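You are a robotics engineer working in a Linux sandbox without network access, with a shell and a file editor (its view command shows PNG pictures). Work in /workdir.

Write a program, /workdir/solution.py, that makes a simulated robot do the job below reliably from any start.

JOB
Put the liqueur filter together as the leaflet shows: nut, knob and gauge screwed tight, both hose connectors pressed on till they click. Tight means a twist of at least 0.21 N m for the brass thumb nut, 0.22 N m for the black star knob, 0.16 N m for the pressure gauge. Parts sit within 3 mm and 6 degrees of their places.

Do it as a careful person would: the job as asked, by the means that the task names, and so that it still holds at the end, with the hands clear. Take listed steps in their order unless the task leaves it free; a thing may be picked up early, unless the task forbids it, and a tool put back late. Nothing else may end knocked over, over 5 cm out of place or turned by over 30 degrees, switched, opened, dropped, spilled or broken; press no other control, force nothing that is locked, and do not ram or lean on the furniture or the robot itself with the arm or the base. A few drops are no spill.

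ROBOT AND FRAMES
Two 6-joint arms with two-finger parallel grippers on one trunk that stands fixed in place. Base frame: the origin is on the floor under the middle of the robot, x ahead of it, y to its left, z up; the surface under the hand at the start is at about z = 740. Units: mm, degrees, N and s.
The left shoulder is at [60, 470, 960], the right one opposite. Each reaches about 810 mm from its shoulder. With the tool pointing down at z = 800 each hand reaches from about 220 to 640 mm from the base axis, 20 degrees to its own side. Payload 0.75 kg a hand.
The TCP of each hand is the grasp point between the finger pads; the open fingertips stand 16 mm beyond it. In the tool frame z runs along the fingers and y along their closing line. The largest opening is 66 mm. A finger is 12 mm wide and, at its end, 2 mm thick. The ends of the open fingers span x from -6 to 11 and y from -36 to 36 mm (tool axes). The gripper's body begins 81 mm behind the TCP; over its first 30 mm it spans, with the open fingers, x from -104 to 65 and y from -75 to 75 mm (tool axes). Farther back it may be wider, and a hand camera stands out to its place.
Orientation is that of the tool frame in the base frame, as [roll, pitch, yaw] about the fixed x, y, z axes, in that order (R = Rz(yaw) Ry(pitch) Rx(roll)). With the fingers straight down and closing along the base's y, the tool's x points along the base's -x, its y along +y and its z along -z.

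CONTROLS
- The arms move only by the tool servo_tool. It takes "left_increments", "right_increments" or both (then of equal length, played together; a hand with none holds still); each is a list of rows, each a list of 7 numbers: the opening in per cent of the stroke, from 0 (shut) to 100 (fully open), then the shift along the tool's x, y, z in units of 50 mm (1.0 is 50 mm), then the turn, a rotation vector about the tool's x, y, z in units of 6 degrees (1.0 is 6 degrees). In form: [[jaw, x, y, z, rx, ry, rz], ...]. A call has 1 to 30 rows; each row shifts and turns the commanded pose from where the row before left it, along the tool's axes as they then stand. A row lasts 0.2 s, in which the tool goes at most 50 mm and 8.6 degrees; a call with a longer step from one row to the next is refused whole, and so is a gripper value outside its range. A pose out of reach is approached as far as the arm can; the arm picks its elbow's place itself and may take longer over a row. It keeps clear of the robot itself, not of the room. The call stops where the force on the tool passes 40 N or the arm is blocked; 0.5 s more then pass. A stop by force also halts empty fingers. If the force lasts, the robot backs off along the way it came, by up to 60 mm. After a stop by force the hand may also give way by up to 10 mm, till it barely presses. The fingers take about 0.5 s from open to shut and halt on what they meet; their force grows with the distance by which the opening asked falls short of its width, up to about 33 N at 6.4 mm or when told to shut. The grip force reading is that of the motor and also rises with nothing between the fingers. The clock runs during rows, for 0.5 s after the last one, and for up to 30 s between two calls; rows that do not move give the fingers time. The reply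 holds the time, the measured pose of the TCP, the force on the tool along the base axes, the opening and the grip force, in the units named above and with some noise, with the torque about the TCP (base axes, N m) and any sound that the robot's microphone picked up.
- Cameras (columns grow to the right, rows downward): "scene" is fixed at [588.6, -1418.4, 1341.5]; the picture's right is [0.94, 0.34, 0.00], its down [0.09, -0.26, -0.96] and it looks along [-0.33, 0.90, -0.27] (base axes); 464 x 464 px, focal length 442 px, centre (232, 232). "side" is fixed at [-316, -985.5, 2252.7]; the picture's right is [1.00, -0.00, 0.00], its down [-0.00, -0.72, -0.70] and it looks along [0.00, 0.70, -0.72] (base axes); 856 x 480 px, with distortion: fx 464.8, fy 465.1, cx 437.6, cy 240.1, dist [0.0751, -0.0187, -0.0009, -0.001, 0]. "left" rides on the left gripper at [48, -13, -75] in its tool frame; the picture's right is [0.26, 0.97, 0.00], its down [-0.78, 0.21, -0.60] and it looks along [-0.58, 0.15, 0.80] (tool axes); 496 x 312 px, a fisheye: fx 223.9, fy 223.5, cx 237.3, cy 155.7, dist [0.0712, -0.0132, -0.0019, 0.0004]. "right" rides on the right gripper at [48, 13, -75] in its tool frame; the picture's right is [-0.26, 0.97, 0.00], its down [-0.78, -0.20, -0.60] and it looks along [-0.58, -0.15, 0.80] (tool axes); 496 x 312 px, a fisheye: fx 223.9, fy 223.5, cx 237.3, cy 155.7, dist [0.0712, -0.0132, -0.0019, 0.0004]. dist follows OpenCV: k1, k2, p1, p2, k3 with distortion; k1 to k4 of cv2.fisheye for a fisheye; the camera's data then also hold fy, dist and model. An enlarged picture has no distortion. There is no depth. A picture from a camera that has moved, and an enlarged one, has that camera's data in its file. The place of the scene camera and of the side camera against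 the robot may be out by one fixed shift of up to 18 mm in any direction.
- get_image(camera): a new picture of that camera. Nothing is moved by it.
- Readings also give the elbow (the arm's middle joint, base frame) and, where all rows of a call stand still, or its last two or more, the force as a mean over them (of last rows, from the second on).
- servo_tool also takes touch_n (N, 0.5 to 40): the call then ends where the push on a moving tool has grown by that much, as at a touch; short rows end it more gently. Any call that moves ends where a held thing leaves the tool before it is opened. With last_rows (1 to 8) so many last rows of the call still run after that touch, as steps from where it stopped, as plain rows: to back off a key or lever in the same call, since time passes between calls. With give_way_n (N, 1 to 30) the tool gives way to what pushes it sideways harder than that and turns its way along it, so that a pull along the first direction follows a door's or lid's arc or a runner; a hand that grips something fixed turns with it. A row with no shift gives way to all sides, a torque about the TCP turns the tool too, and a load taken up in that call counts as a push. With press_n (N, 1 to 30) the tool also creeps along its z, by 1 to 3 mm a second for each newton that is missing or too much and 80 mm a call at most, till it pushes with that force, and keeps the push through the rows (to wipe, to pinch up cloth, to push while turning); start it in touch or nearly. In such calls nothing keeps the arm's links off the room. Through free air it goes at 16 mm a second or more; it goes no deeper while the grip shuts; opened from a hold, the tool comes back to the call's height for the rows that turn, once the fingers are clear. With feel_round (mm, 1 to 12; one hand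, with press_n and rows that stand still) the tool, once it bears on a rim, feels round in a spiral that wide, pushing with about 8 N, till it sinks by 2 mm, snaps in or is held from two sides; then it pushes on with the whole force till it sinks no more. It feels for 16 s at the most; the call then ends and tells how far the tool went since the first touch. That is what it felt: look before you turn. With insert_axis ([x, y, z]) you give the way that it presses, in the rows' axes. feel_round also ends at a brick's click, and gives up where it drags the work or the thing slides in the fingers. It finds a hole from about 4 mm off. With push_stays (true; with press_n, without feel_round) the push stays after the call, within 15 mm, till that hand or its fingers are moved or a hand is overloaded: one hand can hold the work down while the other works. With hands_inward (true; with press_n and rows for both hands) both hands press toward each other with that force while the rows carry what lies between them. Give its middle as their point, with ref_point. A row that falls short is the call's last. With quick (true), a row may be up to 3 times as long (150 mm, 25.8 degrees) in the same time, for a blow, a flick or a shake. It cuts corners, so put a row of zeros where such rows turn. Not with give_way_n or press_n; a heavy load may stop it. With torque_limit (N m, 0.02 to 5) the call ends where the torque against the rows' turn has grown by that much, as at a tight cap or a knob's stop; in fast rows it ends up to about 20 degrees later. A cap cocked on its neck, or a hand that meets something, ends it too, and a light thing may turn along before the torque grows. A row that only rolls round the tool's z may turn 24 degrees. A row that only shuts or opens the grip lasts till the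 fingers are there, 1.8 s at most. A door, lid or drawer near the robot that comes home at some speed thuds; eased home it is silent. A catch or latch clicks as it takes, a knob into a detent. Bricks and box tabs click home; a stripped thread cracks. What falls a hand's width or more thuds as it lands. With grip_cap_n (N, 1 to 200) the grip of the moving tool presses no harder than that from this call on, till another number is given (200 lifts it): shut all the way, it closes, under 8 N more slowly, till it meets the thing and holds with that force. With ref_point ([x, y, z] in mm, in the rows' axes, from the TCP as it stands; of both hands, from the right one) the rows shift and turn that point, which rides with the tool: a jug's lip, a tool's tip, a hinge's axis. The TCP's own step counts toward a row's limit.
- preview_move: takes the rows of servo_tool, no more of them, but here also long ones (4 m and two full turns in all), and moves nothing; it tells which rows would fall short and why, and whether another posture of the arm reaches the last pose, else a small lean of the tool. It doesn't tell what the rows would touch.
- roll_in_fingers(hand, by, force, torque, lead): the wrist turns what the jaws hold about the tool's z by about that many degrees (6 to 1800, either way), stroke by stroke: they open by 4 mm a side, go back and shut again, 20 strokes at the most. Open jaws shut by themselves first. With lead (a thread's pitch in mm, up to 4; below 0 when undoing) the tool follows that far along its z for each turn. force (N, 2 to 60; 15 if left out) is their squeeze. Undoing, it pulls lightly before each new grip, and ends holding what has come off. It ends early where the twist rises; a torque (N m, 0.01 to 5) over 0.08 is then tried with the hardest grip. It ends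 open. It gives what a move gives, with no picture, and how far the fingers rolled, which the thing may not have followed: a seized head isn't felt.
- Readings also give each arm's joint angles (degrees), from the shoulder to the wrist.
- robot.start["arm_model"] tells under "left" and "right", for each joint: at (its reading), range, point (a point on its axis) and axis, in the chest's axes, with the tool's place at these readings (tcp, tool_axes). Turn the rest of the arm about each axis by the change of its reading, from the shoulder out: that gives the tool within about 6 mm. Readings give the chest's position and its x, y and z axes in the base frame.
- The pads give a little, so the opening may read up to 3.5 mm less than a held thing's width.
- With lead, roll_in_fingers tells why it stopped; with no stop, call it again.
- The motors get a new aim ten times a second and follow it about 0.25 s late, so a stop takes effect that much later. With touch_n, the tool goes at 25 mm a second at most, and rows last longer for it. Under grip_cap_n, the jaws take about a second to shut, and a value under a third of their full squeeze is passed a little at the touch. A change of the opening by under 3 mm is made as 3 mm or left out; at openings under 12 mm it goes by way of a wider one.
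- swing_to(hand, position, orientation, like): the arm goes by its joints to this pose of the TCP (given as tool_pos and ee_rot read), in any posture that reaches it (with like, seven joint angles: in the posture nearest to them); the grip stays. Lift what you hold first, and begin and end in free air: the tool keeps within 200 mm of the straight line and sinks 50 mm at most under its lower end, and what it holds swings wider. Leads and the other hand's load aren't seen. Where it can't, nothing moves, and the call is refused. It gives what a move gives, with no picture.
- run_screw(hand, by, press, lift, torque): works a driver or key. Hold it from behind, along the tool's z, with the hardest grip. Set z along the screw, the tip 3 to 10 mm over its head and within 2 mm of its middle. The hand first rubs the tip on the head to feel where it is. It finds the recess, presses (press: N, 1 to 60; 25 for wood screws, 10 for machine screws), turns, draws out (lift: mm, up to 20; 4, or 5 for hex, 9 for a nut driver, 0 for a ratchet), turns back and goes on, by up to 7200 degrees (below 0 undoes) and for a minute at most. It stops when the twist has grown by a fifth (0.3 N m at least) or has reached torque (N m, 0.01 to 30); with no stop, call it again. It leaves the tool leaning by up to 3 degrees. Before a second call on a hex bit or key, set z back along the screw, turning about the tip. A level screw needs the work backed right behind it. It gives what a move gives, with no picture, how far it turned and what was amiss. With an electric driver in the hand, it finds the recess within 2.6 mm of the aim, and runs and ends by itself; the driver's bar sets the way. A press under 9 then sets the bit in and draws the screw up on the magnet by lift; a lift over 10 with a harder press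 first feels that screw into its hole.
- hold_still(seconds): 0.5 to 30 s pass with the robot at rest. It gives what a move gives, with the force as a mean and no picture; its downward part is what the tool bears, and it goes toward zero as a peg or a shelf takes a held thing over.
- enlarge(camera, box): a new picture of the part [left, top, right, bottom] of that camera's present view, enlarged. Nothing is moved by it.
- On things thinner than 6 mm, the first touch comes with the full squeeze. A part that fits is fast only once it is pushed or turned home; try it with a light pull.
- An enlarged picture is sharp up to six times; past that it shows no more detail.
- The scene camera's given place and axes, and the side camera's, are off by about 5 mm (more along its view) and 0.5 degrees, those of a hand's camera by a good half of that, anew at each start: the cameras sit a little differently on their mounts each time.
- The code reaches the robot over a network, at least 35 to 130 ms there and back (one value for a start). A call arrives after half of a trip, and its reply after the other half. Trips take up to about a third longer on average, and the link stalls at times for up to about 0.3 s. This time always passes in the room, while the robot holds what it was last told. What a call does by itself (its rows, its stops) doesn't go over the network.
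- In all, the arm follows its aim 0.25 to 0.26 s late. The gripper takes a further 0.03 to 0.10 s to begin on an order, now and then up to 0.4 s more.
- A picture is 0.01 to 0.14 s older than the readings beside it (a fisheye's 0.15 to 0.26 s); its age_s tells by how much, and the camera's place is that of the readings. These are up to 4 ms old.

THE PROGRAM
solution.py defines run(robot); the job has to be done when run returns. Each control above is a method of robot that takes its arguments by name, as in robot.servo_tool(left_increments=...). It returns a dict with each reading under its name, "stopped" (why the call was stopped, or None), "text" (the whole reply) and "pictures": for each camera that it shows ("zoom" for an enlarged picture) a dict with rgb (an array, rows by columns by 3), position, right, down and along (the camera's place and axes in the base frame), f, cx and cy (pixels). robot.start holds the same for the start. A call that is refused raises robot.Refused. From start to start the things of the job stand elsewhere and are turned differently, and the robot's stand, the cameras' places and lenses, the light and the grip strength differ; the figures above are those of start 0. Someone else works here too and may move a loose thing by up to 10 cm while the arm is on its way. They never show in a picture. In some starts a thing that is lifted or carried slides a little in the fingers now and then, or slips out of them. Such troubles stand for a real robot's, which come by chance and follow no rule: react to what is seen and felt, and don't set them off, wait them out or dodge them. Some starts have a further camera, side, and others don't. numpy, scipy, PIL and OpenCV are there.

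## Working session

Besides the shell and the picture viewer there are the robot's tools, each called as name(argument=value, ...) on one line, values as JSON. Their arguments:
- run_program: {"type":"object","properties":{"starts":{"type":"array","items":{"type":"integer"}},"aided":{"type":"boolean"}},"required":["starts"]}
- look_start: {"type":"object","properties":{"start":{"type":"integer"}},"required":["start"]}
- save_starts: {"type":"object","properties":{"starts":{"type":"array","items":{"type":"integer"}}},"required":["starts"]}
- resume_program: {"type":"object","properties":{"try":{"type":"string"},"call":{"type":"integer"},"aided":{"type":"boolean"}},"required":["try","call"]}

Start 0 reads:
t: 0.0
left_tool_pos: [274.4, 225.3, 1138.9]
left_ee_rot: [179.1, -0.8, 179.9]
left_force: [-0.1, 0.0, -0.4]
left_wrist_torque: [0.02, -0.03, -0.03]
left_width: 66.0
left_gripper_force: 0.2
left_joint angles: [48.8, -3.9, 0.0, 79.4, 0.0, 105.7, 48.6]
left_elbow: [85.9, 440.9, 1263.0]
right_tool_pos: [349.3, -40.3, 1010.4]
right_ee_rot: [-178.8, -0.9, -179.6]
right_force: [-0.3, 0.0, -1.0]
right_wrist_torque: [0.04, 0.01, 0.0]
right_width: 66.0
right_gripper_force: 0.1
right_joint angles: [56.0, 36.5, 0.0, 44.9, 0.1, 100.1, 55.6]
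right_elbow: [187.0, -282.1, 1166.0]
chest position: [0.0, -0.1, 959.9]
chest axes: [[1.0, 0.0, 0.0], [0.0, 1.0, 0.0], [0.0, 0.0, 1.0]]
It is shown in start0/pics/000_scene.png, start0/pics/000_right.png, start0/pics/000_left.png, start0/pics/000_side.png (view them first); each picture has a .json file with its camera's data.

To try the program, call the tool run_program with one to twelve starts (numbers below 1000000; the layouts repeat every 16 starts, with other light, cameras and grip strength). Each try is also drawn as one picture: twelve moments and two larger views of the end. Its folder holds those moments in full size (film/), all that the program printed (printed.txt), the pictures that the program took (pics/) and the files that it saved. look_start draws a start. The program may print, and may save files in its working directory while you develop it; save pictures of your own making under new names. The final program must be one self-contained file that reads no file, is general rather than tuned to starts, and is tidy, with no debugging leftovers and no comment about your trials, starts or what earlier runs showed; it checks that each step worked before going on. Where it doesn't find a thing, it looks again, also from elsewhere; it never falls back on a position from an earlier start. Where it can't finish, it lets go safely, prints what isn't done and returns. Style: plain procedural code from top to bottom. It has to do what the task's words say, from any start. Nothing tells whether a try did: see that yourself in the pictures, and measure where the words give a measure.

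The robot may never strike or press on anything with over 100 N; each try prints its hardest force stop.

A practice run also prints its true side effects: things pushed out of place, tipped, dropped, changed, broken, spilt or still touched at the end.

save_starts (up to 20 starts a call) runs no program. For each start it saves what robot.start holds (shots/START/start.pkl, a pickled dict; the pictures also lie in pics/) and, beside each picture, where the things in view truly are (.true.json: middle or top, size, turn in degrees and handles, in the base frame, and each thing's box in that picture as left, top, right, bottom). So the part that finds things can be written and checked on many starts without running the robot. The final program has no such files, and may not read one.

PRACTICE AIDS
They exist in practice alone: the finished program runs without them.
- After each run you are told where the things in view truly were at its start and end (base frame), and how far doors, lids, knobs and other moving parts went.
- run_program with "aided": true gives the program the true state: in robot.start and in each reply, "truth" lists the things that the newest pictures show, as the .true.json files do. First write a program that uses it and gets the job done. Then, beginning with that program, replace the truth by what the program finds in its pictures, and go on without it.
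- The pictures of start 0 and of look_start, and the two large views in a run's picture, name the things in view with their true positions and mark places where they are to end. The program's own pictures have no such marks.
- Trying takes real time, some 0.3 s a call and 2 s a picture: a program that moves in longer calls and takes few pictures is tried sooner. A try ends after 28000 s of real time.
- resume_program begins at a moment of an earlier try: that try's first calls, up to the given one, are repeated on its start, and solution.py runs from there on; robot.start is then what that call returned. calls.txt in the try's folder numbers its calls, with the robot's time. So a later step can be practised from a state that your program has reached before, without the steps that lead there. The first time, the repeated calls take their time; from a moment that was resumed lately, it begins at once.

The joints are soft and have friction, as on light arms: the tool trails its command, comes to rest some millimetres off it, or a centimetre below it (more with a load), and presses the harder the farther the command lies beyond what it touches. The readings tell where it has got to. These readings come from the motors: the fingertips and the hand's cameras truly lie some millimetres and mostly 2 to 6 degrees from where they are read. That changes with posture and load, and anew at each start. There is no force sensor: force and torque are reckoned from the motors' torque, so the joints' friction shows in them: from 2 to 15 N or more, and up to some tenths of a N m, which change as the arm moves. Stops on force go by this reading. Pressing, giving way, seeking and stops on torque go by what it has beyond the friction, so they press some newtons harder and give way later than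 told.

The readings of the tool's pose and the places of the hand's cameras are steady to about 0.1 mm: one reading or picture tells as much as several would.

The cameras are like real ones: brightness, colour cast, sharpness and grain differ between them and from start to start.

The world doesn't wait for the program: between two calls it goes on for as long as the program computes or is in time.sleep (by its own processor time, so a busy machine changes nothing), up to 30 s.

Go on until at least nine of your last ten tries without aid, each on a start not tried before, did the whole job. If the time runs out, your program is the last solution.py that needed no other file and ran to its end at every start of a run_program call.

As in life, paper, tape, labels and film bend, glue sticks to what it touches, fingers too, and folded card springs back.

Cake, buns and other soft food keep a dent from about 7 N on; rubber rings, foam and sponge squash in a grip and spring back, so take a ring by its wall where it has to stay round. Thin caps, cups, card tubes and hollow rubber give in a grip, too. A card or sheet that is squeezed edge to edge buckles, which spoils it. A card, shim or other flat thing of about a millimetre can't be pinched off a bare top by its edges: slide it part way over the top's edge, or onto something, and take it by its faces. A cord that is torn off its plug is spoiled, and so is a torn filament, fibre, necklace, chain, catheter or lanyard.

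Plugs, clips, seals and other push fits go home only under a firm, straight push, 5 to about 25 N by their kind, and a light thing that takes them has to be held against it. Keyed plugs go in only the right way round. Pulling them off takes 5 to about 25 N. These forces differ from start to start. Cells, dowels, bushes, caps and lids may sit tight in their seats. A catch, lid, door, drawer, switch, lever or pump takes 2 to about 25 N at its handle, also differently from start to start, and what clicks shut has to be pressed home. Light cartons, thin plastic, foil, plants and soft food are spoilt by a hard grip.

```bash
cd /workdir; ls -laR . | head -60; nproc; free -g; python3 -V; pip list 2>/dev/null | head -60
```

```text
.:
total 16
drwxr-xr-x  4 agent agent 4096 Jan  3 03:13 .
drwxr-xr-x 22 root  root  4096 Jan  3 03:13 ..
drwxr-xr-x  2 agent agent 4096 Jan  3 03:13 pics
drwxr-xr-x  3 agent agent 4096 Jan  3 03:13 start0

./pics:
total 8
drwxr-xr-x 2 agent agent 4096 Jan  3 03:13 .
drwxr-xr-x 4 agent agent 4096 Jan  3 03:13 ..

./start0:
total 12
drwxr-xr-x 3 agent agent 4096 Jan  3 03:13 .
drwxr-xr-x 4 agent agent 4096 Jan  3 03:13 ..
drwxr-xr-x 2 agent agent 4096 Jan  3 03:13 pics

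./start0/pics:
total 1396
drwxr-xr-x 2 agent agent   4096 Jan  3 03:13 .
drwxr-xr-x 3 agent agent   4096 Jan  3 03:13 ..
-rw-r--r-- 1 agent agent    272 Jan  1  1970 000_left.json
-rw-r--r-- 1 agent agent 231425 Jan  1  1970 000_left.png
-rw-r--r-- 1 agent agent    275 Jan  1  1970 000_right.json
-rw-r--r-- 1 agent agent 243309 Jan  1  1970 000_right.png
-rw-r--r-- 1 agent agent    197 Jan  1  1970 000_scene.json
-rw-r--r-- 1 agent agent 306220 Jan  1  1970 000_scene.png
-rw-r--r-- 1 agent agent    272 Jan  1  1970 000_side.json
-rw-r--r-- 1 agent agent 616115 Jan  1  1970 000_side.png
2
               total        used        free      shared  buff/cache   available
Mem:               3           0           3           0           0           3
Swap:              0           0           0
Python 3.13.15
```

View /workdir/start0/pics/000_scene.png

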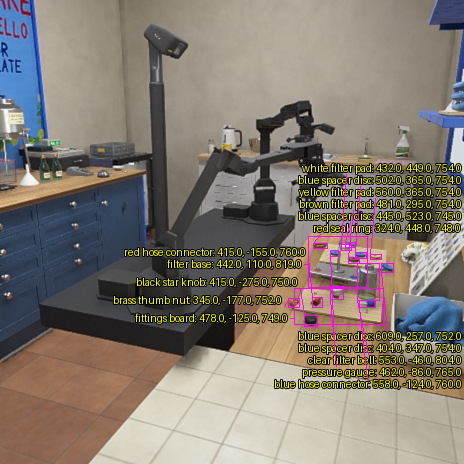

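View /workdir/start0/pics/000_right.png

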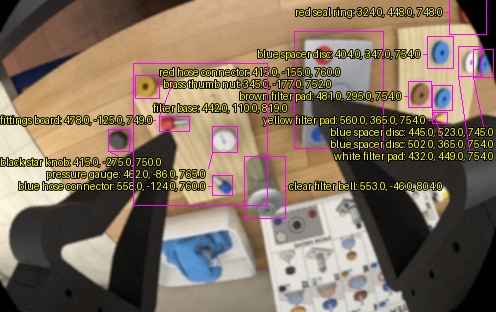

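View /workdir/start0/pics/000_left.png

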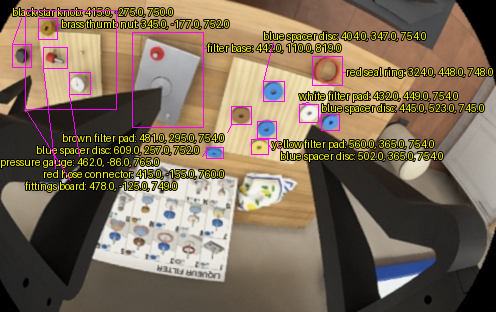

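View /workdir/start0/pics/000_side.png

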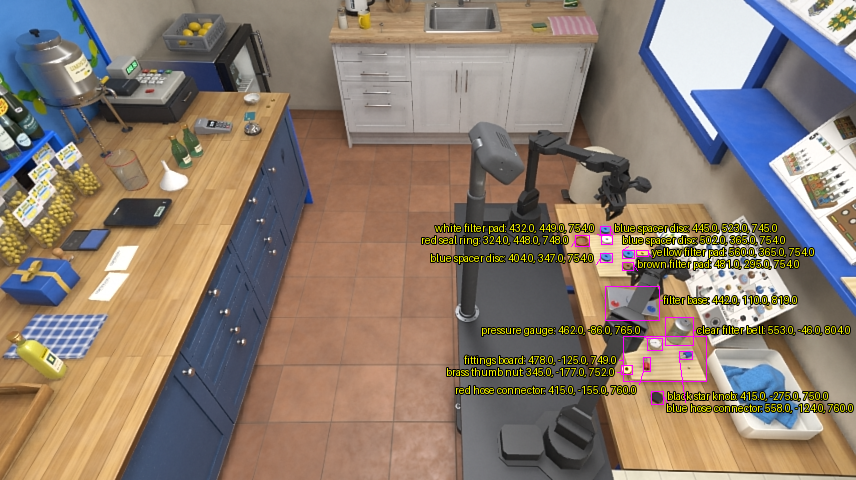

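save_starts(starts=[0,1,2,3,4,5,6,7,8,9,10,11,12,13,14,15])

```text
shots/0: start.pkl, pics/000_scene.true.json, pics/000_right.true.json, pics/000_left.true.json, pics/000_side.true.json
shots/1: start.pkl, pics/000_scene.true.json, pics/000_right.true.json, pics/000_left.true.json, pics/000_side.true.json
shots/2: start.pkl, pics/000_scene.true.json, pics/000_right.true.json, pics/000_left.true.json, pics/000_side.true.json
shots/3: start.pkl, pics/000_scene.true.json, pics/000_right.true.json, pics/000_left.true.json, pics/000_side.true.json
shots/4: start.pkl, pics/000_scene.true.json, pics/000_right.true.json, pics/000_left.true.json, pics/000_side.true.json
shots/5: start.pkl, pics/000_scene.true.json, pics/000_right.true.json, pics/000_left.true.json, pics/000_side.true.json
shots/6: start.pkl, pics/000_scene.true.json, pics/000_right.true.json, pics/000_left.true.json, pics/000_side.true.json
shots/7: start.pkl, pics/000_scene.true.json, pics/000_right.true.json, pics/000_left.true.json, pics/000_side.true.json
shots/8: start.pkl, pics/000_scene.true.json, pics/000_right.true.json, pics/000_left.true.json, pics/000_side.true.json
shots/9: start.pkl, pics/000_scene.true.json, pics/000_right.true.json, pics/000_left.true.json, pics/000_side.true.json
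shots/10: start.pkl, pics/000_scene.true.json, pics/000_right.true.json, pics/000_left.true.json, pics/000_side.true.json
shots/11: start.pkl, pics/000_scene.true.json, pics/000_right.true.json, pics/000_left.true.json, pics/000_side.true.json
shots/12: start.pkl, pics/000_scene.true.json, pics/000_right.true.json, pics/000_left.true.json, pics/000_side.true.json
shots/13: start.pkl, pics/000_scene.true.json, pics/000_right.true.json, pics/000_left.true.json, pics/000_side.true.json
shots/14: start.pkl, pics/000_scene.true.json, pics/000_right.true.json, pics/000_left.true.json, pics/000_side.true.json
shots/15: start.pkl, pics/000_scene.true.json, pics/000_right.true.json, pics/000_left.true.json, pics/000_side.true.json
```

```bash
cd /workdir; cat start0/pics/*.json; python3 -c "
import numpy, scipy, cv2, PIL; print(numpy.__version__, scipy.__version__, cv2.__version__, PIL.__version__)"; python3 -c "import matplotlib" ; python3 -c "import mujoco"; which gcc g++
```

```text
{"position": [227.5, 211.0, 1212.9], "right": [-0.2547, 0.9668, 0.0193], "down": [0.7835, 0.1946, 0.5901], "along": [0.5668, 0.1654, -0.807], "f": 223.9, "cx": 237.3, "cy": 155.7, "fy": 223.5, "dist": [0.0712, -0.0132, -0.0019, 0.0004], "model": "fisheye", "age_s": 0.199}{"position": [300.5, -26.3, 1086.4], "right": [0.2474, 0.9687, -0.0229], "down": [0.7858, -0.1868, 0.5896], "along": [0.5668, -0.1638, -0.8074], "f": 223.9, "cx": 237.3, "cy": 155.7, "fy": 223.5, "dist": [0.0712, -0.0132, -0.0019, 0.0004], "model": "fisheye", "age_s": 0.241}{"position": [588.6, -1418.4, 1341.5], "right": [0.9402, 0.3405, 0.0], "down": [0.0934, -0.2579, -0.9616], "along": [-0.3274, 0.9042, -0.2743], "f": 441.9, "cx": 232.0, "cy": 232.0, "age_s": 0.106}{"position": [-316.0, -985.5, 2252.7], "right": [1.0, -0.001, 0.0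], "down": [-0.0007, -0.7179, -0.6961], "along": [0.0007, 0.6961, -0.7179], "f": 464.8, "cx": 437.6, "cy": 240.1, "fy": 465.1, "dist": [0.0751, -0.0187, -0.0009, -0.001, 0], "model": "radial", "age_s": 0.09}2.3.5 1.16.1 4.12.0 12.3.0Traceback (most recent call last):
  File "<string>", line 1, in <module>
    import matplotlib
ModuleNotFoundError: No module named 'matplotlib'
which: no gcc in (/usr/local/sbin:/usr/local/bin:/usr/sbin:/usr/bin:/sbin:/bin)
which: no g++ in (/usr/local/sbin:/usr/local/bin:/usr/sbin:/usr/bin:/sbin:/bin)
```

```bash
cd /workdir; cat shots/0/pics/000_side.true.json; echo; cat shots/0/pics/000_left.true.json | head -c 1500; python3 -c "
import pickle
s=pickle.load(open('shots/0/start.pkl','rb'))
for k,v in s.items():
    if k!='pictures': print(k,':',v)
for k,v in s['pictures'].items(): print(k,{a:(b.shape if a=='rgb' else b) for a,b in v.items()})
"
```

```text
{"time_s": 0.0, "things": [{"name": "filter base", "centre": [442.0, 110.0, 819.0], "size": [180.0, 115.0, 158.0], "yaw": -10.0, "tilt": 0, "foot_top_z": [740.0, 898.0], "box": [605, 286, 659, 320]}, {"name": "red seal ring", "centre": [324.0, 448.0, 748.0], "size": [60.0, 60.0, 8.0], "yaw": 87.0, "tilt": 9, "foot_top_z": [740.0, 757.0], "box": [575, 235, 589, 246]}, {"name": "blue spacer disc", "centre": [445.0, 523.0, 745.0], "size": [44.0, 44.0, 10.0], "yaw": 116.0, "tilt": 0, "foot_top_z": [740.0, 750.0], "box": [600, 226, 610, 234]}, {"name": "brown filter pad", "centre": [481.0, 295.0, 754.0], "size": [44.0, 44.0, 10.0], "yaw": -132.0, "tilt": 0, "foot_top_z": [749.0, 759.0], "box": [622, 262, 633, 270]}, {"name": "blue spacer disc", "centre": [609.0, 257.0, 752.0], "size": [44.0, 44.0, 10.0], "yaw": -98.0, "tilt": 21, "foot_top_z": [739.0, 766.0]}, {"name": "yellow filter pad",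 "centre": [560.0, 365.0, 754.0], "size": [44.0, 44.0, 10.0], "yaw": -90.0, "tilt": 0, "foot_top_z": [749.0, 759.0], "box": [636, 250, 648, 256]}, {"name": "blue spacer disc", "centre": [502.0, 365.0, 754.0], "size": [44.0, 44.0, 10.0], "yaw": -94.0, "tilt": 0, "foot_top_z": [749.0, 759.0], "box": [622, 250, 634, 258]}, {"name": "white filter pad", "centre": [432.0, 449.0, 754.0], "size": [44.0, 44.0, 10.0], "yaw": -176.0, "tilt": 0, "foot_top_z": [749.0, 759.0], "box": [601, 235, 612, 244]}, {"name": "blue spacer disc", "centre": [404.0, 347.0, 754.0], "size": [44.0, 44.0, 10.0], "yaw": 118.0, "tilt": 0, "foot_top_z": [749.0, 759.0], "box": [600, 253, 612, 262]}, {"name": "clear filter bell", "centre": [553.0, -46.0, 804.0], "size": [57.0, 57.0, 111.0], "yaw": 84.0, "tilt": 0, "foot_top_z": [749.0, 860.0], "box": [665, 317, 693, 345]}, {"name": "brass thumb nut", "centre": [345.0, -177.0, 752.0], "size": [32.0, 32.0, 13.0], "yaw": -72.0, "tilt": 26, "foot_top_z": [738.0, 767.0], "box": [621, 365, 632, 374]}, {"name": "black star knob", "centre": [415.0, -275.0, 750.0], "size": [38.0, 38.0, 21.0], "yaw": -96.0, "tilt": 0, "foot_top_z": [740.0, 761.0], "box": [651, 391, 663, 404]}, {"name": "pressure gauge", "centre": [462.0, -86.0, 765.0], "size": [40.0, 40.0, 32.0], "yaw": -40.0, "tilt": 0, "foot_top_z": [749.0, 781.0], "box": [647, 338, 662, 350]}, {"name": "red hose connector", "centre": [415.0, -155.0, 760.0], "size": [22.0, 22.0, 45.0], "yaw": 19.0, "tilt": 90, "foot_top_z": [749.0, 771.0], "box": [643, 357, 650, 371]}, {"name": "blue hose connector", "centre": [558.0, -124.0, 760.0], "size": [22.0, 22.0, 45.0], "yaw": -167.0, "tilt": 90, "foot_top_z": [749.0, 771.0], "box": [679, 351, 692, 359]}, {"name": "fittings board", "centre": [478.0, -125.0, 749.0], "size":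 [170.0, 250.0, 18.0], "yaw": -90.0, "tilt": 0, "foot_top_z": [740.0, 758.0], "box": [623, 336, 706, 381]}]}
{"time_s": 0.0, "things": [{"name": "filter base", "centre": [442.0, 110.0, 819.0], "size": [180.0, 115.0, 158.0], "yaw": -10.0, "tilt": 0, "foot_top_z": [740.0, 898.0], "box": [132, 32, 203, 127]}, {"name": "red seal ring", "centre": [324.0, 448.0, 748.0], "size": [60.0, 60.0, 8.0], "yaw": 87.0, "tilt": 9, "foot_top_z": [740.0, 757.0], "box": [312, 56, 342, 85]}, {"name": "blue spacer disc", "centre": [445.0, 523.0, 745.0], "size": [44.0, 44.0, 10.0], "yaw": 116.0, "tilt": 0, "foot_top_z": [740.0, 750.0], "box": [321, 114, 339, 130]}, {"name": "brown filter pad", "centre": [481.0, 295.0, 754.0], "size": [44.0, 44.0, 10.0], "yaw": -132.0, "tilt": 0, "foot_top_z": [749.0, 759.0], "box": [231, 106, 251, 124]}, {"name": "blue spacer disc", "centre": [609.0, 257.0, 752.0], "size": [44.0, 44.0, 10.0], "yaw": -98.0, "tilt": 21, "foot_top_z": [739.0, 766.0], "box": [206, 147, 223, 158]}, {"name": "yellow filter pad", "centre": [560.0, 365.0, 754.0], "size": [44.0, 44.0, 10.0], "yaw": -90.0, "tilt": 0, "foot_top_z": [749.0, 759.0], "box": [251, 139, 268, 154]}, {"name": "blue spacer disc", "centre": [502.0, 365.0, 754.0], "size": [44.0, 44.0, 10.0], "yaw": -94.0, "tilt": 0, "foot_top_z": [749.0, 759.0], "box": [257, 121, 276, 138]}, {"name": "white filter pad", "centre": [432.0, 449.0, 754.0], "size": [44.0, 44.0, 10.0], "yaw": -176.0, "tilt": 0, "foot_top_z": [749.0, 759.0], "box": [299, 104, 318, 122]}, {"name": "blue spacer disc", "centre": [404.0, 347.0, 754.0], "size": [44.0, 44stopped : None
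text : t: 0.0
left_tool_pos: [274.4, 225.3, 1138.9]
left_ee_rot: [179.1, -0.8, 179.9]
left_force: [-0.1, 0.0, -0.4]
left_wrist_torque: [0.02, -0.03, -0.03]
left_width: 66.0
left_gripper_force: 0.2
left_joint angles: [48.8, -3.9, 0.0, 79.4, 0.0, 105.7, 48.6]
left_elbow: [85.9, 440.9, 1263.0]
right_tool_pos: [349.3, -40.3, 1010.4]
right_ee_rot: [-178.8, -0.9, -179.6]
right_force: [-0.3, 0.0, -1.0]
right_wrist_torque: [0.04, 0.01, 0.0]
right_width: 66.0
right_gripper_force: 0.1
right_joint angles: [56.0, 36.5, 0.0, 44.9, 0.1, 100.1, 55.6]
right_elbow: [187.0, -282.1, 1166.0]
chest position: [0.0, -0.1, 959.9]
chest axes: [[1.0, 0.0, 0.0], [0.0, 1.0, 0.0], [0.0, 0.0, 1.0]]
t : 0.0
left_tool_pos : [274.4, 225.3, 1138.9]
left_ee_rot : [179.1, -0.8, 179.9]
left_force : [-0.1, 0.0, -0.4]
left_wrist_torque : [0.02, -0.03, -0.03]
left_width : 66.0
left_gripper_force : 0.2
left_joint angles : [48.8, -3.9, 0.0, 79.4, 0.0, 105.7, 48.6]
left_elbow : [85.9, 440.9, 1263.0]
right_tool_pos : [349.3, -40.3, 1010.4]
right_ee_rot : [-178.8, -0.9, -179.6]
right_force : [-0.3, 0.0, -1.0]
right_wrist_torque : [0.04, 0.01, 0.0]
right_width : 66.0
right_gripper_force : 0.1
right_joint angles : [56.0, 36.5, 0.0, 44.9, 0.1, 100.1, 55.6]
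right_elbow : [187.0, -282.1, 1166.0]
chest position : [0.0, -0.1, 959.9]
chest axes : [[1.0, 0.0, 0.0], [0.0, 1.0, 0.0], [0.0, 0.0, 1.0]]
arm_model : {'left': {'at': [48.77, -3.89, 0.0, 79.39, 0.05, 105.7, 48.6], 'range': [[-175.0, 175.0], [-104.0, 70.0], [0.0, 0.0], [2.0, 178.0], [-175.0, 175.0], [-105.0, 126.0], [-175.0, 175.0]], 'point': [[60.0, 470.0, -48.0], [60.0, 470.0, 0.0], [60.0, 470.0, 0.0], [85.8, 440.6, 303.3], [213.4, 295.0, 353.4], [277.2, 222.2, 378.5], [275.7, 223.8, 273.7]], 'axis': [[0.0, 0.0, -1.0], [0.752, 0.6591, 0.0], [0.0, 0.0, 0.0], [0.752, 0.6591, 0.0], [-0.6381, 0.7281, -0.2504], [0.7522, 0.659, -0.0008], [0.0144, -0.0152, 0.9998]], 'slides': [False, False, False, False, False, False, False], 'tcp': [274.4, 225.2, 178.8], 'tool_axes': [[-0.9999, 0.0022, 0.0136], [0.0024, 0.9999, 0.0152], [-0.0136, 0.0152, -0.9998]]}, 'right': {'at': [56.03, 36.55, 0.0, 44.91, 0.07, 100.07, 55.55], 'range': [[-175.0, 175.0], [-104.0, 70.0], [0.0, 0.0], [2.0, 178.0], [-175.0, 175.0], [-105.0, 126.0], [-175.0, 175.0]], 'point': [[60.0, -470.0, -48.1], [60.0, -470.0, 0.0], [60.0, -470.0, 0.0], [186.5, -282.2, 205.6], [297.1, -118.1, 235.3], [352.3, -36.1, 250.2], [350.6, -38.4, 145.4]], 'axis': [[0.0, 0.0, 1.0], [-0.8293, 0.5587, 0.0], [0.0, 0.0, 0.0], [-0.8293, 0.5587, 0.0], [0.5525, 0.8201, 0.1486], [-0.8294, 0.5586, 0.0011], [-0.0158, -0.0214, -0.9996]], 'slides': [False, False, False, False, False, False, False], 'tcp': [349.2, -40.4, 50.5], 'tool_axes': [[-0.9999, -0.0076, 0.0152], [-0.0079, 0.9997, -0.0213], [-0.015, -0.0214, -0.9997]]}}
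scene {'position': array([  588.6, -1418.4,  1341.5]), 'right': array([0.9402, 0.3405, 0.    ]), 'down': array([ 0.0934, -0.2579, -0.9616]), 'along': array([-0.3274,  0.9042, -0.2743]), 'f': 441.9, 'cx': 232.0, 'cy': 232.0, 'age_s': 0.106, 'rgb': (464, 464, 3)}
right {'position': array([ 300.5,  -26.3, 1086.4]), 'right': array([ 0.2474,  0.9687, -0.0229]), 'down': array([ 0.7858, -0.1868,  0.5896]), 'along': array([ 0.5668, -0.1638, -0.8074]), 'f': 223.9, 'cx': 237.3, 'cy': 155.7, 'fy': 223.5, 'dist': array([ 0.0712, -0.0132, -0.0019,  0.0004]), 'model': 'fisheye', 'age_s': 0.241, 'rgb': (312, 496, 3)}
left {'position': array([ 227.5,  211. , 1212.9]), 'right': array([-0.2547,  0.9668,  0.0193]), 'down': array([0.7835, 0.1946, 0.5901]), 'along': array([ 0.5668,  0.1654, -0.807 ]), 'f': 223.9, 'cx': 237.3, 'cy': 155.7, 'fy': 223.5, 'dist': array([ 0.0712, -0.0132, -0.0019,  0.0004]), 'model': 'fisheye', 'age_s': 0.199, 'rgb': (312, 496, 3)}
side {'position': array([-316. , -985.5, 2252.7]), 'right': array([ 1.   , -0.001,  0.   ]), 'down': array([-7.000e-04, -7.179e-01, -6.961e-01]), 'along': array([ 7.000e-04,  6.961e-01, -7.179e-01]), 'f': 464.8, 'cx': 437.6, 'cy': 240.1, 'fy': 465.1, 'dist': array([ 0.0751, -0.0187, -0.0009, -0.001 ,  0.    ]), 'model': 'radial', 'age_s': 0.09, 'rgb': (480, 856, 3)}
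```

View /workdir/shots/0/pics/000_left.png

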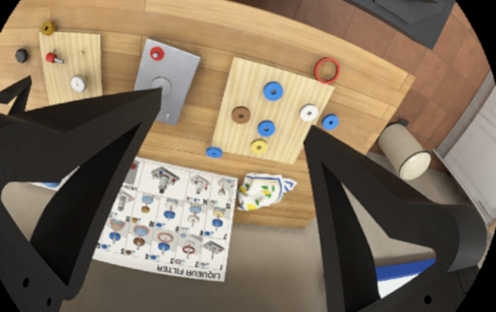

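```bash
cd /workdir; mkdir -p dev; cat > dev/summ.py <<'E'
import json,glob,pickle,numpy as np
from PIL import Image
for s in range(16):
    st=pickle.load(open(f'shots/{s}/start.pkl','rb'))
    print('== start',s, list(st['pictures']), st['left_tool_pos'],st['right_tool_pos'],st['chest position'])
    seen={}
    for f in glob.glob(f'shots/{s}/pics/*.true.json'):
        for t in json.load(open(f))['things']:
            seen[(t['name'],tuple(t['centre']))]=t
    for k in sorted(seen):
        t=seen[k]; print('  ',t['name'],[int(x) for x in t['centre']],[int(x) for x in t['size']],t['yaw'],t['tilt'],t['foot_top_z'], {a:b for a,b in t.items() if a not in('name','centre','size','yaw','tilt','foot_top_z','box')} or '')
for cam in('left','right'):
    M=Image.new('RGB',(496*4,312*4))
    for s in range(16):
        M.paste(Image.open(f'shots/{s}/pics/000_{cam}.png'),(496*(s%4),312*(s//4)))
    M.save(f'dev/m_{cam}.png')
E
python3 dev/summ.py
```

```text
== start 0 ['scene', 'right', 'left', 'side'] [274.4, 225.3, 1138.9] [349.3, -40.3, 1010.4] [0.0, -0.1, 959.9]
   black star knob [415, -275, 750] [38, 38, 21] -96.0 0 [740.0, 761.0] 
   blue hose connector [558, -124, 760] [22, 22, 45] -167.0 90 [749.0, 771.0] 
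   blue spacer disc [404, 347, 754] [44, 44, 10] 118.0 0 [749.0, 759.0] 
   blue spacer disc [445, 523, 745] [44, 44, 10] 116.0 0 [740.0, 750.0] 
   blue spacer disc [502, 365, 754] [44, 44, 10] -94.0 0 [749.0, 759.0] 
   blue spacer disc [609, 257, 752] [44, 44, 10] -98.0 21 [739.0, 766.0] 
   brass thumb nut [345, -177, 752] [32, 32, 13] -72.0 26 [738.0, 767.0] 
   brown filter pad [481, 295, 754] [44, 44, 10] -132.0 0 [749.0, 759.0] 
   clear filter bell [553, -46, 804] [57, 57, 111] 84.0 0 [749.0, 860.0] 
   filter base [442, 110, 819] [180, 115, 158] -10.0 0 [740.0, 898.0] 
   fittings board [478, -125, 749] [170, 250, 18] -90.0 0 [740.0, 758.0] 
   pressure gauge [462, -86, 765] [40, 40, 32] -40.0 0 [749.0, 781.0] 
   red hose connector [415, -155, 760] [22, 22, 45] 19.0 90 [749.0, 771.0] 
   red seal ring [324, 448, 748] [60, 60, 8] 87.0 9 [740.0, 757.0] 
   white filter pad [432, 449, 754] [44, 44, 10] -176.0 0 [749.0, 759.0] 
   yellow filter pad [560, 365, 754] [44, 44, 10] -90.0 0 [749.0, 759.0] 
== start 1 ['scene', 'right', 'left', 'side'] [352.3, 13.7, 1010.5] [294.6, -196.9, 1134.5] [0.0, -0.0, 960.0]
   black star knob [429, -508, 750] [38, 38, 21] 62.0 0 [740.0, 761.0] 
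   blue hose connector [474, -235, 751] [22, 22, 45] -66.0 90 [735.0, 766.0] 
   blue spacer disc [379, 0, 754] [44, 44, 10] -57.0 0 [749.0, 759.0] 
   blue spacer disc [478, 115, 754] [44, 44, 10] -90.0 0 [749.0, 759.0] 
   blue spacer disc [519, 185, 754] [44, 44, 10] 167.0 0 [749.0, 759.0] 
   blue spacer disc [547, 10, 754] [44, 44, 10] -62.0 0 [749.0, 759.0] 
   brass thumb nut [342, -356, 752] [32, 32, 13] -83.0 21 [739.0, 764.0] 
   brown filter pad [478, 35, 754] [44, 44, 10] -90.0 0 [749.0, 759.0] 
   clear filter bell [529, -371, 804] [57, 57, 111] -44.0 0 [749.0, 860.0] 
   disc board [478, 115, 744] [240, 250, 9] -90.0 0 [740.0, 749.0] 
   filter base [426, -145, 819] [180, 115, 158] 33.0 0 [740.0, 898.0] 
   pressure gauge [413, -265, 760] [40, 40, 32] -179.0 92 [732.0, 787.0] 
   red hose connector [424, -388, 760] [22, 22, 45] -38.0 90 [746.0, 773.0] 
   red seal ring [396, 115, 753] [60, 60, 8] -90.0 0 [749.0, 757.0] 
   white filter pad [539, 280, 745] [44, 44, 10] -28.0 0 [740.0, 750.0] 
   yellow filter pad [538, 118, 754] [44, 44, 10] -2.0 0 [749.0, 759.0] 
== start 2 ['scene', 'right', 'left', 'side'] [391.6, 318.2, 1035.5] [349.0, -36.3, 1010.1] [-0.0, -0.0, 960.2]
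   black star knob [487, -199, 759] [38, 38, 21] 31.0 0 [749.0, 770.0] 
   blue hose connector [380, -121, 760] [22, 22, 45] 175.0 90 [749.0, 771.0] 
   blue spacer disc [346, 240, 751] [44, 44, 10] -121.0 19 [738.0, 765.0] 
   blue spacer disc [478, 365, 754] [44, 44, 10] -90.0 0 [749.0, 759.0] 
   blue spacer disc [512, 540, 745] [44, 44, 10] -38.0 0 [740.0, 750.0] 
   blue spacer disc [562, 266, 754] [44, 44, 10] -90.0 0 [749.0, 759.0] 
   brass thumb nut [343, -61, 752] [32, 32, 13] -143.0 22 [737.0, 766.0] 
   brown filter pad [485, 241, 753] [44, 44, 10] 53.0 22 [736.0, 769.0] 
   clear filter bell [560, -94, 804] [57, 57, 111] -91.0 0 [749.0, 860.0] 
   disc board [478, 365, 744] [240, 250, 9] -90.0 0 [740.0, 749.0] 
   filter base [404, 89, 819] [180, 115, 158] -77.0 0 [740.0, 898.0] 
   pressure gauge [431, -117, 765] [40, 40, 32] -18.0 0 [749.0, 781.0] 
   red hose connector [470, -64, 760] [22, 22, 45] -80.0 90 [749.0, 771.0] 
   red seal ring [396, 365, 753] [60, 60, 8] -90.0 0 [749.0, 757.0] 
   white filter pad [418, 513, 745] [44, 44, 10] 92.0 0 [740.0, 750.0] 
   yellow filter pad [569, 362, 754] [44, 44, 10] -45.0 0 [749.0, 759.0] 
== start 3 ['scene', 'right', 'left', 'side'] [331.0, 125.1, 1012.3] [320.8, -147.5, 1044.9] [-0.0, 0.0, 960.1]
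   black star knob [529, -354, 759] [38, 38, 21] -107.0 0 [749.0, 770.0] 
   blue hose connector [407, -339, 760] [22, 22, 45] -41.0 90 [749.0, 771.0] 
   blue spacer disc [449, 117, 754] [44, 44, 10] -102.0 0 [749.0, 759.0] 
   blue spacer disc [528, 215, 754] [44, 44, 10] -90.0 0 [749.0, 759.0] 
   blue spacer disc [534, 373, 745] [44, 44, 10] 60.0 0 [740.0, 750.0] 
   blue spacer disc [631, 108, 754] [44, 44, 10] -132.0 0 [749.0, 759.0] 
   brass thumb nut [498, -234, 755] [32, 32, 13] 51.0 0 [749.0, 762.0] 
   brown filter pad [535, 97, 754] [44, 44, 10] -1.0 0 [749.0, 759.0] 
   clear filter bell [599, -240, 804] [57, 57, 111] -89.0 0 [749.0, 860.0] 
   disc board [528, 215, 744] [240, 250, 9] -90.0 0 [740.0, 749.0] 
   filter base [469, -63, 819] [180, 115, 158] 11.0 0 [740.0, 898.0] 
   pressure gauge [601, -320, 765] [40, 40, 32] -89.0 0 [749.0, 781.0] 
   red hose connector [401, -289, 760] [22, 22, 45] 53.0 90 [749.0, 771.0] 
   red seal ring [446, 215, 753] [60, 60, 8] -90.0 0 [749.0, 757.0] 
   white filter pad [520, 295, 754] [44, 44, 10] 33.0 0 [749.0, 759.0] 
   yellow filter pad [610, 215, 754] [44, 44, 10] -90.0 0 [749.0, 759.0] 
== start 4 ['scene', 'right', 'left', 'side'] [330.2, 126.8, 1045.3] [374.5, -182.8, 1012.0] [0.1, -0.2, 959.9]
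   black star knob [402, -370, 755] [38, 38, 21] 62.0 31 [733.0, 777.0] 
   blue hose connector [403, -266, 760] [22, 22, 45] 94.0 90 [746.0, 774.0] 
   blue spacer disc [372, 119, 754] [44, 44, 10] -155.0 0 [749.0, 759.0] 
   blue spacer disc [453, 211, 754] [44, 44, 10] -15.0 0 [749.0, 759.0] 
   blue spacer disc [525, 344, 751] [44, 44, 10] -57.0 18 [737.0, 765.0] 
   blue spacer disc [608, 109, 752] [44, 44, 10] 132.0 22 [736.0, 768.0] 
   brass thumb nut [369, -218, 755] [32, 32, 13] 179.0 0 [749.0, 762.0] 
   brown filter pad [470, 112, 754] [44, 44, 10] 151.0 0 [749.0, 759.0] 
   clear filter bell [545, -86, 768] [57, 57, 111] -27.0 90 [732.0, 804.0] 
   filter base [451, -35, 819] [180, 115, 158] -100.0 0 [740.0, 898.0] 
   fittings board [478, -275, 749] [170, 250, 18] -90.0 0 [740.0, 758.0] 
   pressure gauge [592, -343, 765] [40, 40, 32] 2.0 0 [749.0, 781.0] 
   red hose connector [456, -285, 760] [22, 22, 45] -23.0 90 [747.0, 774.0] 
   red seal ring [380, 208, 753] [60, 60, 8] -91.0 0 [749.0, 757.0] 
   white filter pad [424, 392, 745] [44, 44, 10] 72.0 0 [740.0, 750.0] 
   yellow filter pad [531, 211, 754] [44, 44, 10] -92.0 0 [749.0, 759.0] 
== start 5 ['scene', 'right', 'left', 'side'] [286.4, 37.3, 1054.0] [370.9, -368.9, 1085.8] [-0.0, -0.0, 960.0]
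   black star knob [428, -450, 759] [38, 38, 21] -60.0 0 [749.0, 770.0] 
   blue hose connector [554, -274, 751] [22, 22, 45] 61.0 90 [736.0, 765.0] 
   blue spacer disc [360, 23, 754] [44, 44, 10] 115.0 0 [749.0, 759.0] 
   blue spacer disc [421, 159, 754] [44, 44, 10] -141.0 0 [749.0, 759.0] 
   blue spacer disc [510, 35, 754] [44, 44, 10] -90.0 0 [749.0, 759.0] 
   blue spacer disc [547, 254, 750] [44, 44, 10] -128.0 13 [738.0, 762.0] 
   brass thumb nut [398, -290, 755] [32, 32, 13] -161.0 0 [749.0, 762.0] 
   brown filter pad [428, 35, 754] [44, 44, 10] -90.0 0 [749.0, 759.0] 
   clear filter bell [459, -315, 804] [57, 57, 111] 84.0 0 [749.0, 860.0] 
   filter base [400, -147, 819] [180, 115, 158] -137.0 0 [740.0, 898.0] 
   fittings board [426, -374, 749] [170, 250, 18] -95.0 0 [740.0, 758.0] 
   pressure gauge [493, -409, 765] [40, 40, 32] -100.0 0 [749.0, 781.0] 
   red hose connector [256, -317, 750] [22, 22, 45] -15.0 95 [735.0, 766.0] 
   red seal ring [279, 217, 749] [60, 60, 8] -113.0 10 [738.0, 760.0] 
   white filter pad [400, 274, 745] [44, 44, 10] -163.0 0 [740.0, 750.0] 
   yellow filter pad [510, 115, 754] [44, 44, 10] -90.0 0 [749.0, 759.0] 
== start 6 ['scene', 'right', 'left', 'side'] [322.4, 146.3, 1059.7] [363.4, -204.6, 1013.2] [0.1, 0.0, 960.0]
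   black star knob [453, -281, 759] [38, 38, 21] -67.0 0 [749.0, 770.0] 
   blue hose connector [500, -133, 753] [22, 22, 45] 35.0 83 [735.0, 771.0] 
   blue spacer disc [382, 178, 754] [44, 44, 10] -25.0 0 [749.0, 759.0] 
   blue spacer disc [404, 442, 745] [44, 44, 10] 136.0 0 [740.0, 750.0] 
   blue spacer disc [494, 289, 754] [44, 44, 10] 92.0 0 [749.0, 759.0] 
   blue spacer disc [555, 213, 754] [44, 44, 10] -4.0 0 [749.0, 759.0] 
   brass thumb nut [592, -275, 755] [32, 32, 13] 18.0 0 [749.0, 762.0] 
   brown filter pad [488, 199, 754] [44, 44, 10] -17.0 0 [749.0, 759.0] 
   clear filter bell [293, -320, 769] [57, 57, 111] -65.0 90 [733.0, 804.0] 
   filter base [399, -15, 819] [180, 115, 158] 1.0 0 [740.0, 898.0] 
   fittings board [478, -225, 749] [170, 250, 18] -90.0 0 [740.0, 758.0] 
   pressure gauge [556, -196, 765] [40, 40, 32] -33.0 0 [749.0, 781.0] 
   red hose connector [574, -133, 753] [22, 22, 45] 140.0 83 [735.0, 771.0] 
   red seal ring [349, 300, 752] [60, 60, 8] -85.0 16 [739.0, 765.0] 
   white filter pad [509, 445, 745] [44, 44, 10] -39.0 0 [740.0, 750.0] 
   yellow filter pad [575, 284, 754] [44, 44, 10] 132.0 0 [749.0, 759.0] 
== start 7 ['scene', 'right', 'left', 'side'] [322.4, 146.6, 1013.1] [272.1, -98.0, 1065.0] [-0.2, 0.2, 960.1]
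   black star knob [451, -354, 750] [38, 38, 21] 154.0 0 [740.0, 761.0] 
   blue hose connector [432, -134, 753] [22, 22, 45] -178.0 83 [735.0, 771.0] 
   blue spacer disc [343, 415, 745] [44, 44, 10] -116.0 0 [740.0, 750.0] 
   blue spacer disc [401, 226, 754] [44, 44, 10] -73.0 0 [749.0, 759.0] 
   blue spacer disc [450, 445, 745] [44, 44, 10] 85.0 0 [740.0, 750.0] 
   blue spacer disc [575, 137, 752] [44, 44, 10] -38.0 19 [737.0, 767.0] 
   brass thumb nut [348, -299, 753] [32, 32, 13] 105.0 32 [737.0, 769.0] 
   brown filter pad [492, 241, 754] [44, 44, 10] -63.0 0 [749.0, 759.0] 
   clear filter bell [575, -187, 804] [57, 57, 111] -84.0 0 [749.0, 860.0] 
   disc board [478, 265, 744] [240, 250, 9] -90.0 0 [740.0, 749.0] 
   filter base [374, 16, 819] [180, 115, 158] 63.0 0 [740.0, 898.0] 
   pressure gauge [490, -259, 765] [40, 40, 32] 110.0 0 [749.0, 781.0] 
   red hose connector [386, -159, 760] [22, 22, 45] -66.0 90 [746.0, 773.0] 
   red seal ring [368, 318, 753] [60, 60, 8] 92.0 0 [749.0, 757.0] 
   white filter pad [566, 374, 754] [44, 44, 10] -107.0 0 [749.0, 759.0] 
   yellow filter pad [562, 291, 754] [44, 44, 10] -75.0 0 [749.0, 759.0] 
== start 8 ['scene', 'right', 'left', 'side'] [348.0, 60.3, 1011.6] [361.4, -208.3, 1013.1] [-0.3, 0.2, 959.8]
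   black star knob [447, -456, 750] [38, 38, 21] 69.0 0 [740.0, 761.0] 
   blue hose connector [450, -341, 760] [22, 22, 45] -159.0 90 [749.0, 771.0] 
   blue spacer disc [347, 78, 752] [44, 44, 10] 32.0 20 [737.0, 767.0] 
   blue spacer disc [348, 295, 751] [44, 44, 10] 28.0 17 [740.0, 762.0] 
   blue spacer disc [556, 51, 754] [44, 44, 10] -94.0 0 [749.0, 759.0] 
   blue spacer disc [568, 268, 754] [44, 44, 10] 13.0 0 [749.0, 759.0] 
   brass thumb nut [458, -250, 755] [32, 32, 13] -47.0 0 [749.0, 762.0] 
   brown filter pad [443, 70, 754] [44, 44, 10] -145.0 0 [749.0, 759.0] 
   clear filter bell [586, -331, 804] [57, 57, 111] -2.0 0 [749.0, 860.0] 
   disc board [478, 165, 744] [240, 250, 9] -90.0 0 [740.0, 749.0] 
   filter base [403, -87, 819] [180, 115, 158] 124.0 0 [740.0, 898.0] 
   pressure gauge [385, -313, 765] [40, 40, 32] -156.0 0 [749.0, 781.0] 
   red hose connector [358, -397, 760] [22, 22, 45] 52.0 90 [749.0, 771.0] 
   red seal ring [368, 173, 753] [60, 60, 8] 24.0 0 [749.0, 757.0] 
   white filter pad [426, 297, 751] [44, 44, 10] -10.0 16 [739.0, 763.0] 
   yellow filter pad [498, 204, 754] [44, 44, 10] -89.0 0 [749.0, 759.0] 
== start 9 ['scene', 'right', 'left', 'side'] [349.6, 230.3, 1071.0] [279.1, -73.2, 1071.0] [-0.1, -0.0, 960.0]
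   black star knob [439, -349, 750] [38, 38, 21] -161.0 0 [740.0, 761.0] 
   blue hose connector [324, -173, 760] [22, 22, 45] 89.0 90 [746.0, 773.0] 
   blue spacer disc [312, 235, 754] [44, 44, 10] 125.0 0 [749.0, 759.0] 
   blue spacer disc [419, 391, 754] [44, 44, 10] 92.0 0 [749.0, 759.0] 
   blue spacer disc [428, 315, 754] [44, 44, 10] -90.0 0 [749.0, 759.0] 
   blue spacer disc [555, 228, 753] [44, 44, 10] -3.0 25 [739.0, 768.0] 
   brass thumb nut [325, -107, 755] [32, 32, 13] 169.0 0 [749.0, 762.0] 
   brown filter pad [432, 212, 754] [44, 44, 10] 127.0 0 [749.0, 759.0] 
   clear filter bell [481, -94, 804] [57, 57, 111] -152.0 0 [749.0, 860.0] 
   disc board [428, 315, 744] [240, 250, 9] -90.0 0 [740.0, 749.0] 
   filter base [418, 73, 819] [180, 115, 158] -93.0 0 [740.0, 898.0] 
   pressure gauge [536, -204, 765] [40, 40, 32] -157.0 0 [749.0, 781.0] 
   red hose connector [406, -80, 753] [22, 22, 45] 50.0 84 [735.0, 770.0] 
   red seal ring [346, 315, 753] [60, 60, 8] -90.0 0 [749.0, 757.0] 
   white filter pad [392, 512, 745] [44, 44, 10] 89.0 0 [740.0, 750.0] 
   yellow filter pad [495, 336, 754] [44, 44, 10] -5.0 0 [749.0, 759.0] 
== start 10 ['scene', 'right', 'left', 'side'] [336.5, 249.1, 1106.5] [343.6, -73.8, 1011.3] [-0.0, 0.0, 960.0]
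   black star knob [440, -311, 750] [38, 38, 21] -58.0 0 [740.0, 761.0] 
   blue hose connector [309, -186, 751] [22, 22, 45] -3.0 90 [735.0, 766.0] 
   blue spacer disc [376, 215, 754] [44, 44, 10] -90.0 0 [749.0, 759.0] 
   blue spacer disc [494, 314, 754] [44, 44, 10] -91.0 0 [749.0, 759.0] 
   blue spacer disc [538, 377, 754] [44, 44, 10] 175.0 0 [749.0, 759.0] 
   blue spacer disc [600, 189, 753] [44, 44, 10] -93.0 22 [739.0, 766.0] 
   brass thumb nut [443, -151, 755] [32, 32, 13] 20.0 0 [749.0, 762.0] 
   brown filter pad [462, 227, 754] [44, 44, 10] -151.0 0 [749.0, 759.0] 
   clear filter bell [520, -123, 804] [57, 57, 111] 1.0 0 [749.0, 860.0] 
   filter base [471, 82, 819] [180, 115, 158] 179.0 0 [740.0, 898.0] 
   fittings board [478, -175, 749] [170, 250, 18] -90.0 0 [740.0, 758.0] 
   pressure gauge [600, -106, 765] [40, 40, 32] -19.0 0 [749.0, 781.0] 
   red hose connector [461, -203, 760] [22, 22, 45] 137.0 90 [746.0, 773.0] 
   red seal ring [371, 317, 753] [60, 60, 8] -115.0 0 [749.0, 757.0] 
   white filter pad [513, 468, 745] [44, 44, 10] 54.0 0 [740.0, 750.0] 
   yellow filter pad [576, 313, 754] [44, 44, 10] -91.0 0 [749.0, 759.0] 
== start 11 ['scene', 'right', 'left', 'side'] [336.1, 110.0, 1012.5] [319.5, -150.2, 1060.8] [0.0, -0.2, 960.2]
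   black star knob [452, -290, 759] [38, 38, 21] -134.0 0 [749.0, 770.0] 
   blue hose connector [369, -149, 760] [22, 22, 45] -35.0 90 [746.0, 773.0] 
   blue spacer disc [371, 170, 754] [44, 44, 10] 126.0 0 [749.0, 759.0] 
   blue spacer disc [483, 302, 754] [44, 44, 10] -74.0 0 [749.0, 759.0] 
   blue spacer disc [490, 388, 753] [44, 44, 10] -140.0 24 [736.0, 770.0] 
   blue spacer disc [596, 176, 754] [44, 44, 10] -35.0 0 [749.0, 759.0] 
   brass thumb nut [494, -171, 755] [32, 32, 13] -81.0 0 [749.0, 762.0] 
   brown filter pad [478, 185, 754] [44, 44, 10] -90.0 0 [749.0, 759.0] 
   clear filter bell [588, -53, 769] [57, 57, 111] 153.0 90 [728.0, 809.0] 
   disc board [478, 265, 744] [240, 250, 9] -90.0 0 [740.0, 749.0] 
   filter base [456, -16, 819] [180, 115, 158] 174.0 0 [740.0, 898.0] 
   pressure gauge [545, -281, 765] [40, 40, 32] -135.0 0 [749.0, 781.0] 
   red hose connector [425, -160, 760] [22, 22, 45] -135.0 90 [747.0, 774.0] 
   red seal ring [388, 260, 753] [60, 60, 8] 158.0 0 [749.0, 757.0] 
   white filter pad [396, 345, 754] [44, 44, 10] -90.0 0 [749.0, 759.0] 
   yellow filter pad [560, 265, 754] [44, 44, 10] -90.0 0 [749.0, 759.0] 
== start 12 ['scene', 'right', 'left', 'side'] [280.4, 71.1, 1050.6] [259.6, -129.4, 1101.4] [-0.1, 0.2, 960.1]
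   black star knob [402, -440, 750] [38, 38, 21] -110.0 0 [740.0, 761.0] 
   blue hose connector [445, -164, 751] [22, 22, 45] 91.0 90 [738.0, 763.0] 
   blue spacer disc [349, 123, 754] [44, 44, 10] 96.0 0 [749.0, 759.0] 
   blue spacer disc [428, 215, 754] [44, 44, 10] -90.0 0 [749.0, 759.0] 
   blue spacer disc [483, 343, 752] [44, 44, 10] -104.0 19 [738.0, 765.0] 
   blue spacer disc [543, 126, 754] [44, 44, 10] -92.0 0 [749.0, 759.0] 
   brass thumb nut [300, -250, 752] [32, 32, 13] -88.0 25 [739.0, 766.0] 
   brown filter pad [428, 135, 754] [44, 44, 10] -90.0 0 [749.0, 759.0] 
   clear filter bell [514, -266, 804] [57, 57, 111] -23.0 0 [749.0, 860.0] 
   disc board [428, 215, 744] [240, 250, 9] -90.0 0 [740.0, 749.0] 
   filter base [416, -46, 819] [180, 115, 158] 157.0 0 [740.0, 898.0] 
   pressure gauge [437, -256, 765] [40, 40, 32] 93.0 0 [749.0, 781.0] 
   red hose connector [423, -311, 760] [22, 22, 45] -139.0 90 [749.0, 771.0] 
   red seal ring [346, 215, 753] [60, 60, 8] -90.0 0 [749.0, 757.0] 
   white filter pad [415, 338, 753] [44, 44, 10] -114.0 24 [737.0, 769.0] 
   yellow filter pad [289, 373, 745] [44, 44, 10] 131.0 0 [740.0, 750.0] 
== start 13 ['scene', 'right', 'left', 'side'] [366.6, 200.6, 1013.1] [268.9, -106.8, 1068.7] [-0.1, -0.1, 960.0]
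   black star knob [447, -378, 750] [38, 38, 21] 94.0 0 [740.0, 761.0] 
   blue hose connector [376, -171, 760] [22, 22, 45] 132.0 90 [749.0, 771.0] 
   blue spacer disc [350, 147, 753] [44, 44, 10] 164.0 23 [737.0, 768.0] 
   blue spacer disc [420, 441, 745] [44, 44, 10] -112.0 0 [740.0, 750.0] 
   blue spacer disc [430, 269, 754] [44, 44, 10] -91.0 0 [749.0, 759.0] 
   blue spacer disc [544, 157, 754] [44, 44, 10] -111.0 0 [749.0, 759.0] 
   brass thumb nut [298, -236, 753] [32, 32, 13] -21.0 31 [737.0, 770.0] 
   brown filter pad [466, 159, 754] [44, 44, 10] 64.0 0 [749.0, 759.0] 
   clear filter bell [444, -162, 804] [57, 57, 111] 86.0 0 [749.0, 860.0] 
   disc board [430, 269, 744] [240, 250, 9] -91.0 0 [740.0, 749.0] 
   filter base [376, 6, 819] [180, 115, 158] 155.0 0 [740.0, 898.0] 
   pressure gauge [465, -241, 765] [40, 40, 32] -26.0 0 [749.0, 781.0] 
   red hose connector [406, -221, 760] [22, 22, 45] 114.0 90 [749.0, 771.0] 
   red seal ring [310, 272, 753] [60, 60, 8] -151.0 0 [749.0, 757.0] 
   white filter pad [427, 329, 754] [44, 44, 10] -83.0 0 [749.0, 759.0] 
   yellow filter pad [321, 385, 754] [44, 44, 10] 135.0 0 [749.0, 759.0] 
== start 14 ['scene', 'right', 'left', 'side'] [322.2, 147.1, 1012.9] [278.1, -78.0, 1063.1] [-0.1, -0.1, 959.9]
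   black star knob [453, -292, 759] [38, 38, 21] 135.0 0 [749.0, 770.0] 
   blue hose connector [374, -328, 750] [22, 22, 45] -75.0 95 [735.0, 766.0] 
   blue spacer disc [375, 160, 754] [44, 44, 10] -8.0 0 [749.0, 759.0] 
   blue spacer disc [404, 342, 754] [44, 44, 10] 130.0 0 [749.0, 759.0] 
   blue spacer disc [496, 301, 754] [44, 44, 10] 150.0 0 [749.0, 759.0] 
   blue spacer disc [587, 174, 754] [44, 44, 10] 59.0 0 [749.0, 759.0] 
   brass thumb nut [368, -229, 755] [32, 32, 13] 92.0 0 [749.0, 762.0] 
   brown filter pad [459, 160, 754] [44, 44, 10] -90.0 0 [749.0, 759.0] 
   clear filter bell [624, -88, 768] [57, 57, 111] 150.0 90 [728.0, 808.0] 
   disc board [478, 265, 744] [240, 250, 9] -90.0 0 [740.0, 749.0] 
   filter base [419, 33, 819] [180, 115, 158] 167.0 0 [740.0, 898.0] 
   pressure gauge [509, -178, 765] [40, 40, 32] 13.0 0 [749.0, 781.0] 
   red hose connector [422, -142, 760] [22, 22, 45] 25.0 90 [747.0, 774.0] 
   red seal ring [396, 265, 753] [60, 60, 8] -90.0 0 [749.0, 757.0] 
   white filter pad [583, 441, 745] [44, 44, 10] 38.0 0 [740.0, 750.0] 
   yellow filter pad [319, 380, 745] [44, 44, 10] -180.0 0 [740.0, 750.0] 
== start 15 ['scene', 'right', 'left', 'side'] [271.6, 101.7, 1069.5] [370.1, -193.3, 1013.1] [0.1, -0.1, 960.0]
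   black star knob [483, -416, 750] [38, 38, 21] -89.0 0 [740.0, 761.0] 
   blue hose connector [307, -305, 760] [22, 22, 45] 19.0 90 [749.0, 771.0] 
   blue spacer disc [346, 135, 754] [44, 44, 10] -90.0 0 [749.0, 759.0] 
   blue spacer disc [411, 313, 754] [44, 44, 10] 125.0 0 [749.0, 759.0] 
   blue spacer disc [428, 215, 754] [44, 44, 10] -90.0 0 [749.0, 759.0] 
   blue spacer disc [540, 101, 754] [44, 44, 10] 17.0 0 [749.0, 759.0] 
   brass thumb nut [381, -220, 755] [32, 32, 13] 114.0 0 [749.0, 762.0] 
   brown filter pad [430, 154, 754] [44, 44, 10] -11.0 0 [749.0, 759.0] 
   clear filter bell [518, -191, 804] [57, 57, 111] -71.0 0 [749.0, 860.0] 
   filter base [348, -27, 819] [180, 115, 158] 177.0 0 [740.0, 898.0] 
   fittings board [428, -275, 749] [170, 250, 18] -90.0 0 [740.0, 758.0] 
   pressure gauge [313, -250, 765] [40, 40, 32] -7.0 0 [749.0, 781.0] 
   red hose connector [329, -172, 751] [22, 22, 45] 103.0 90 [738.0, 763.0] 
   red seal ring [278, 222, 749] [60, 60, 8] -96.0 10 [739.0, 758.0] 
   white filter pad [542, 276, 754] [44, 44, 10] -3.0 0 [749.0, 759.0] 
   yellow filter pad [510, 215, 754] [44, 44, 10] -90.0 0 [749.0, 759.0] 
```

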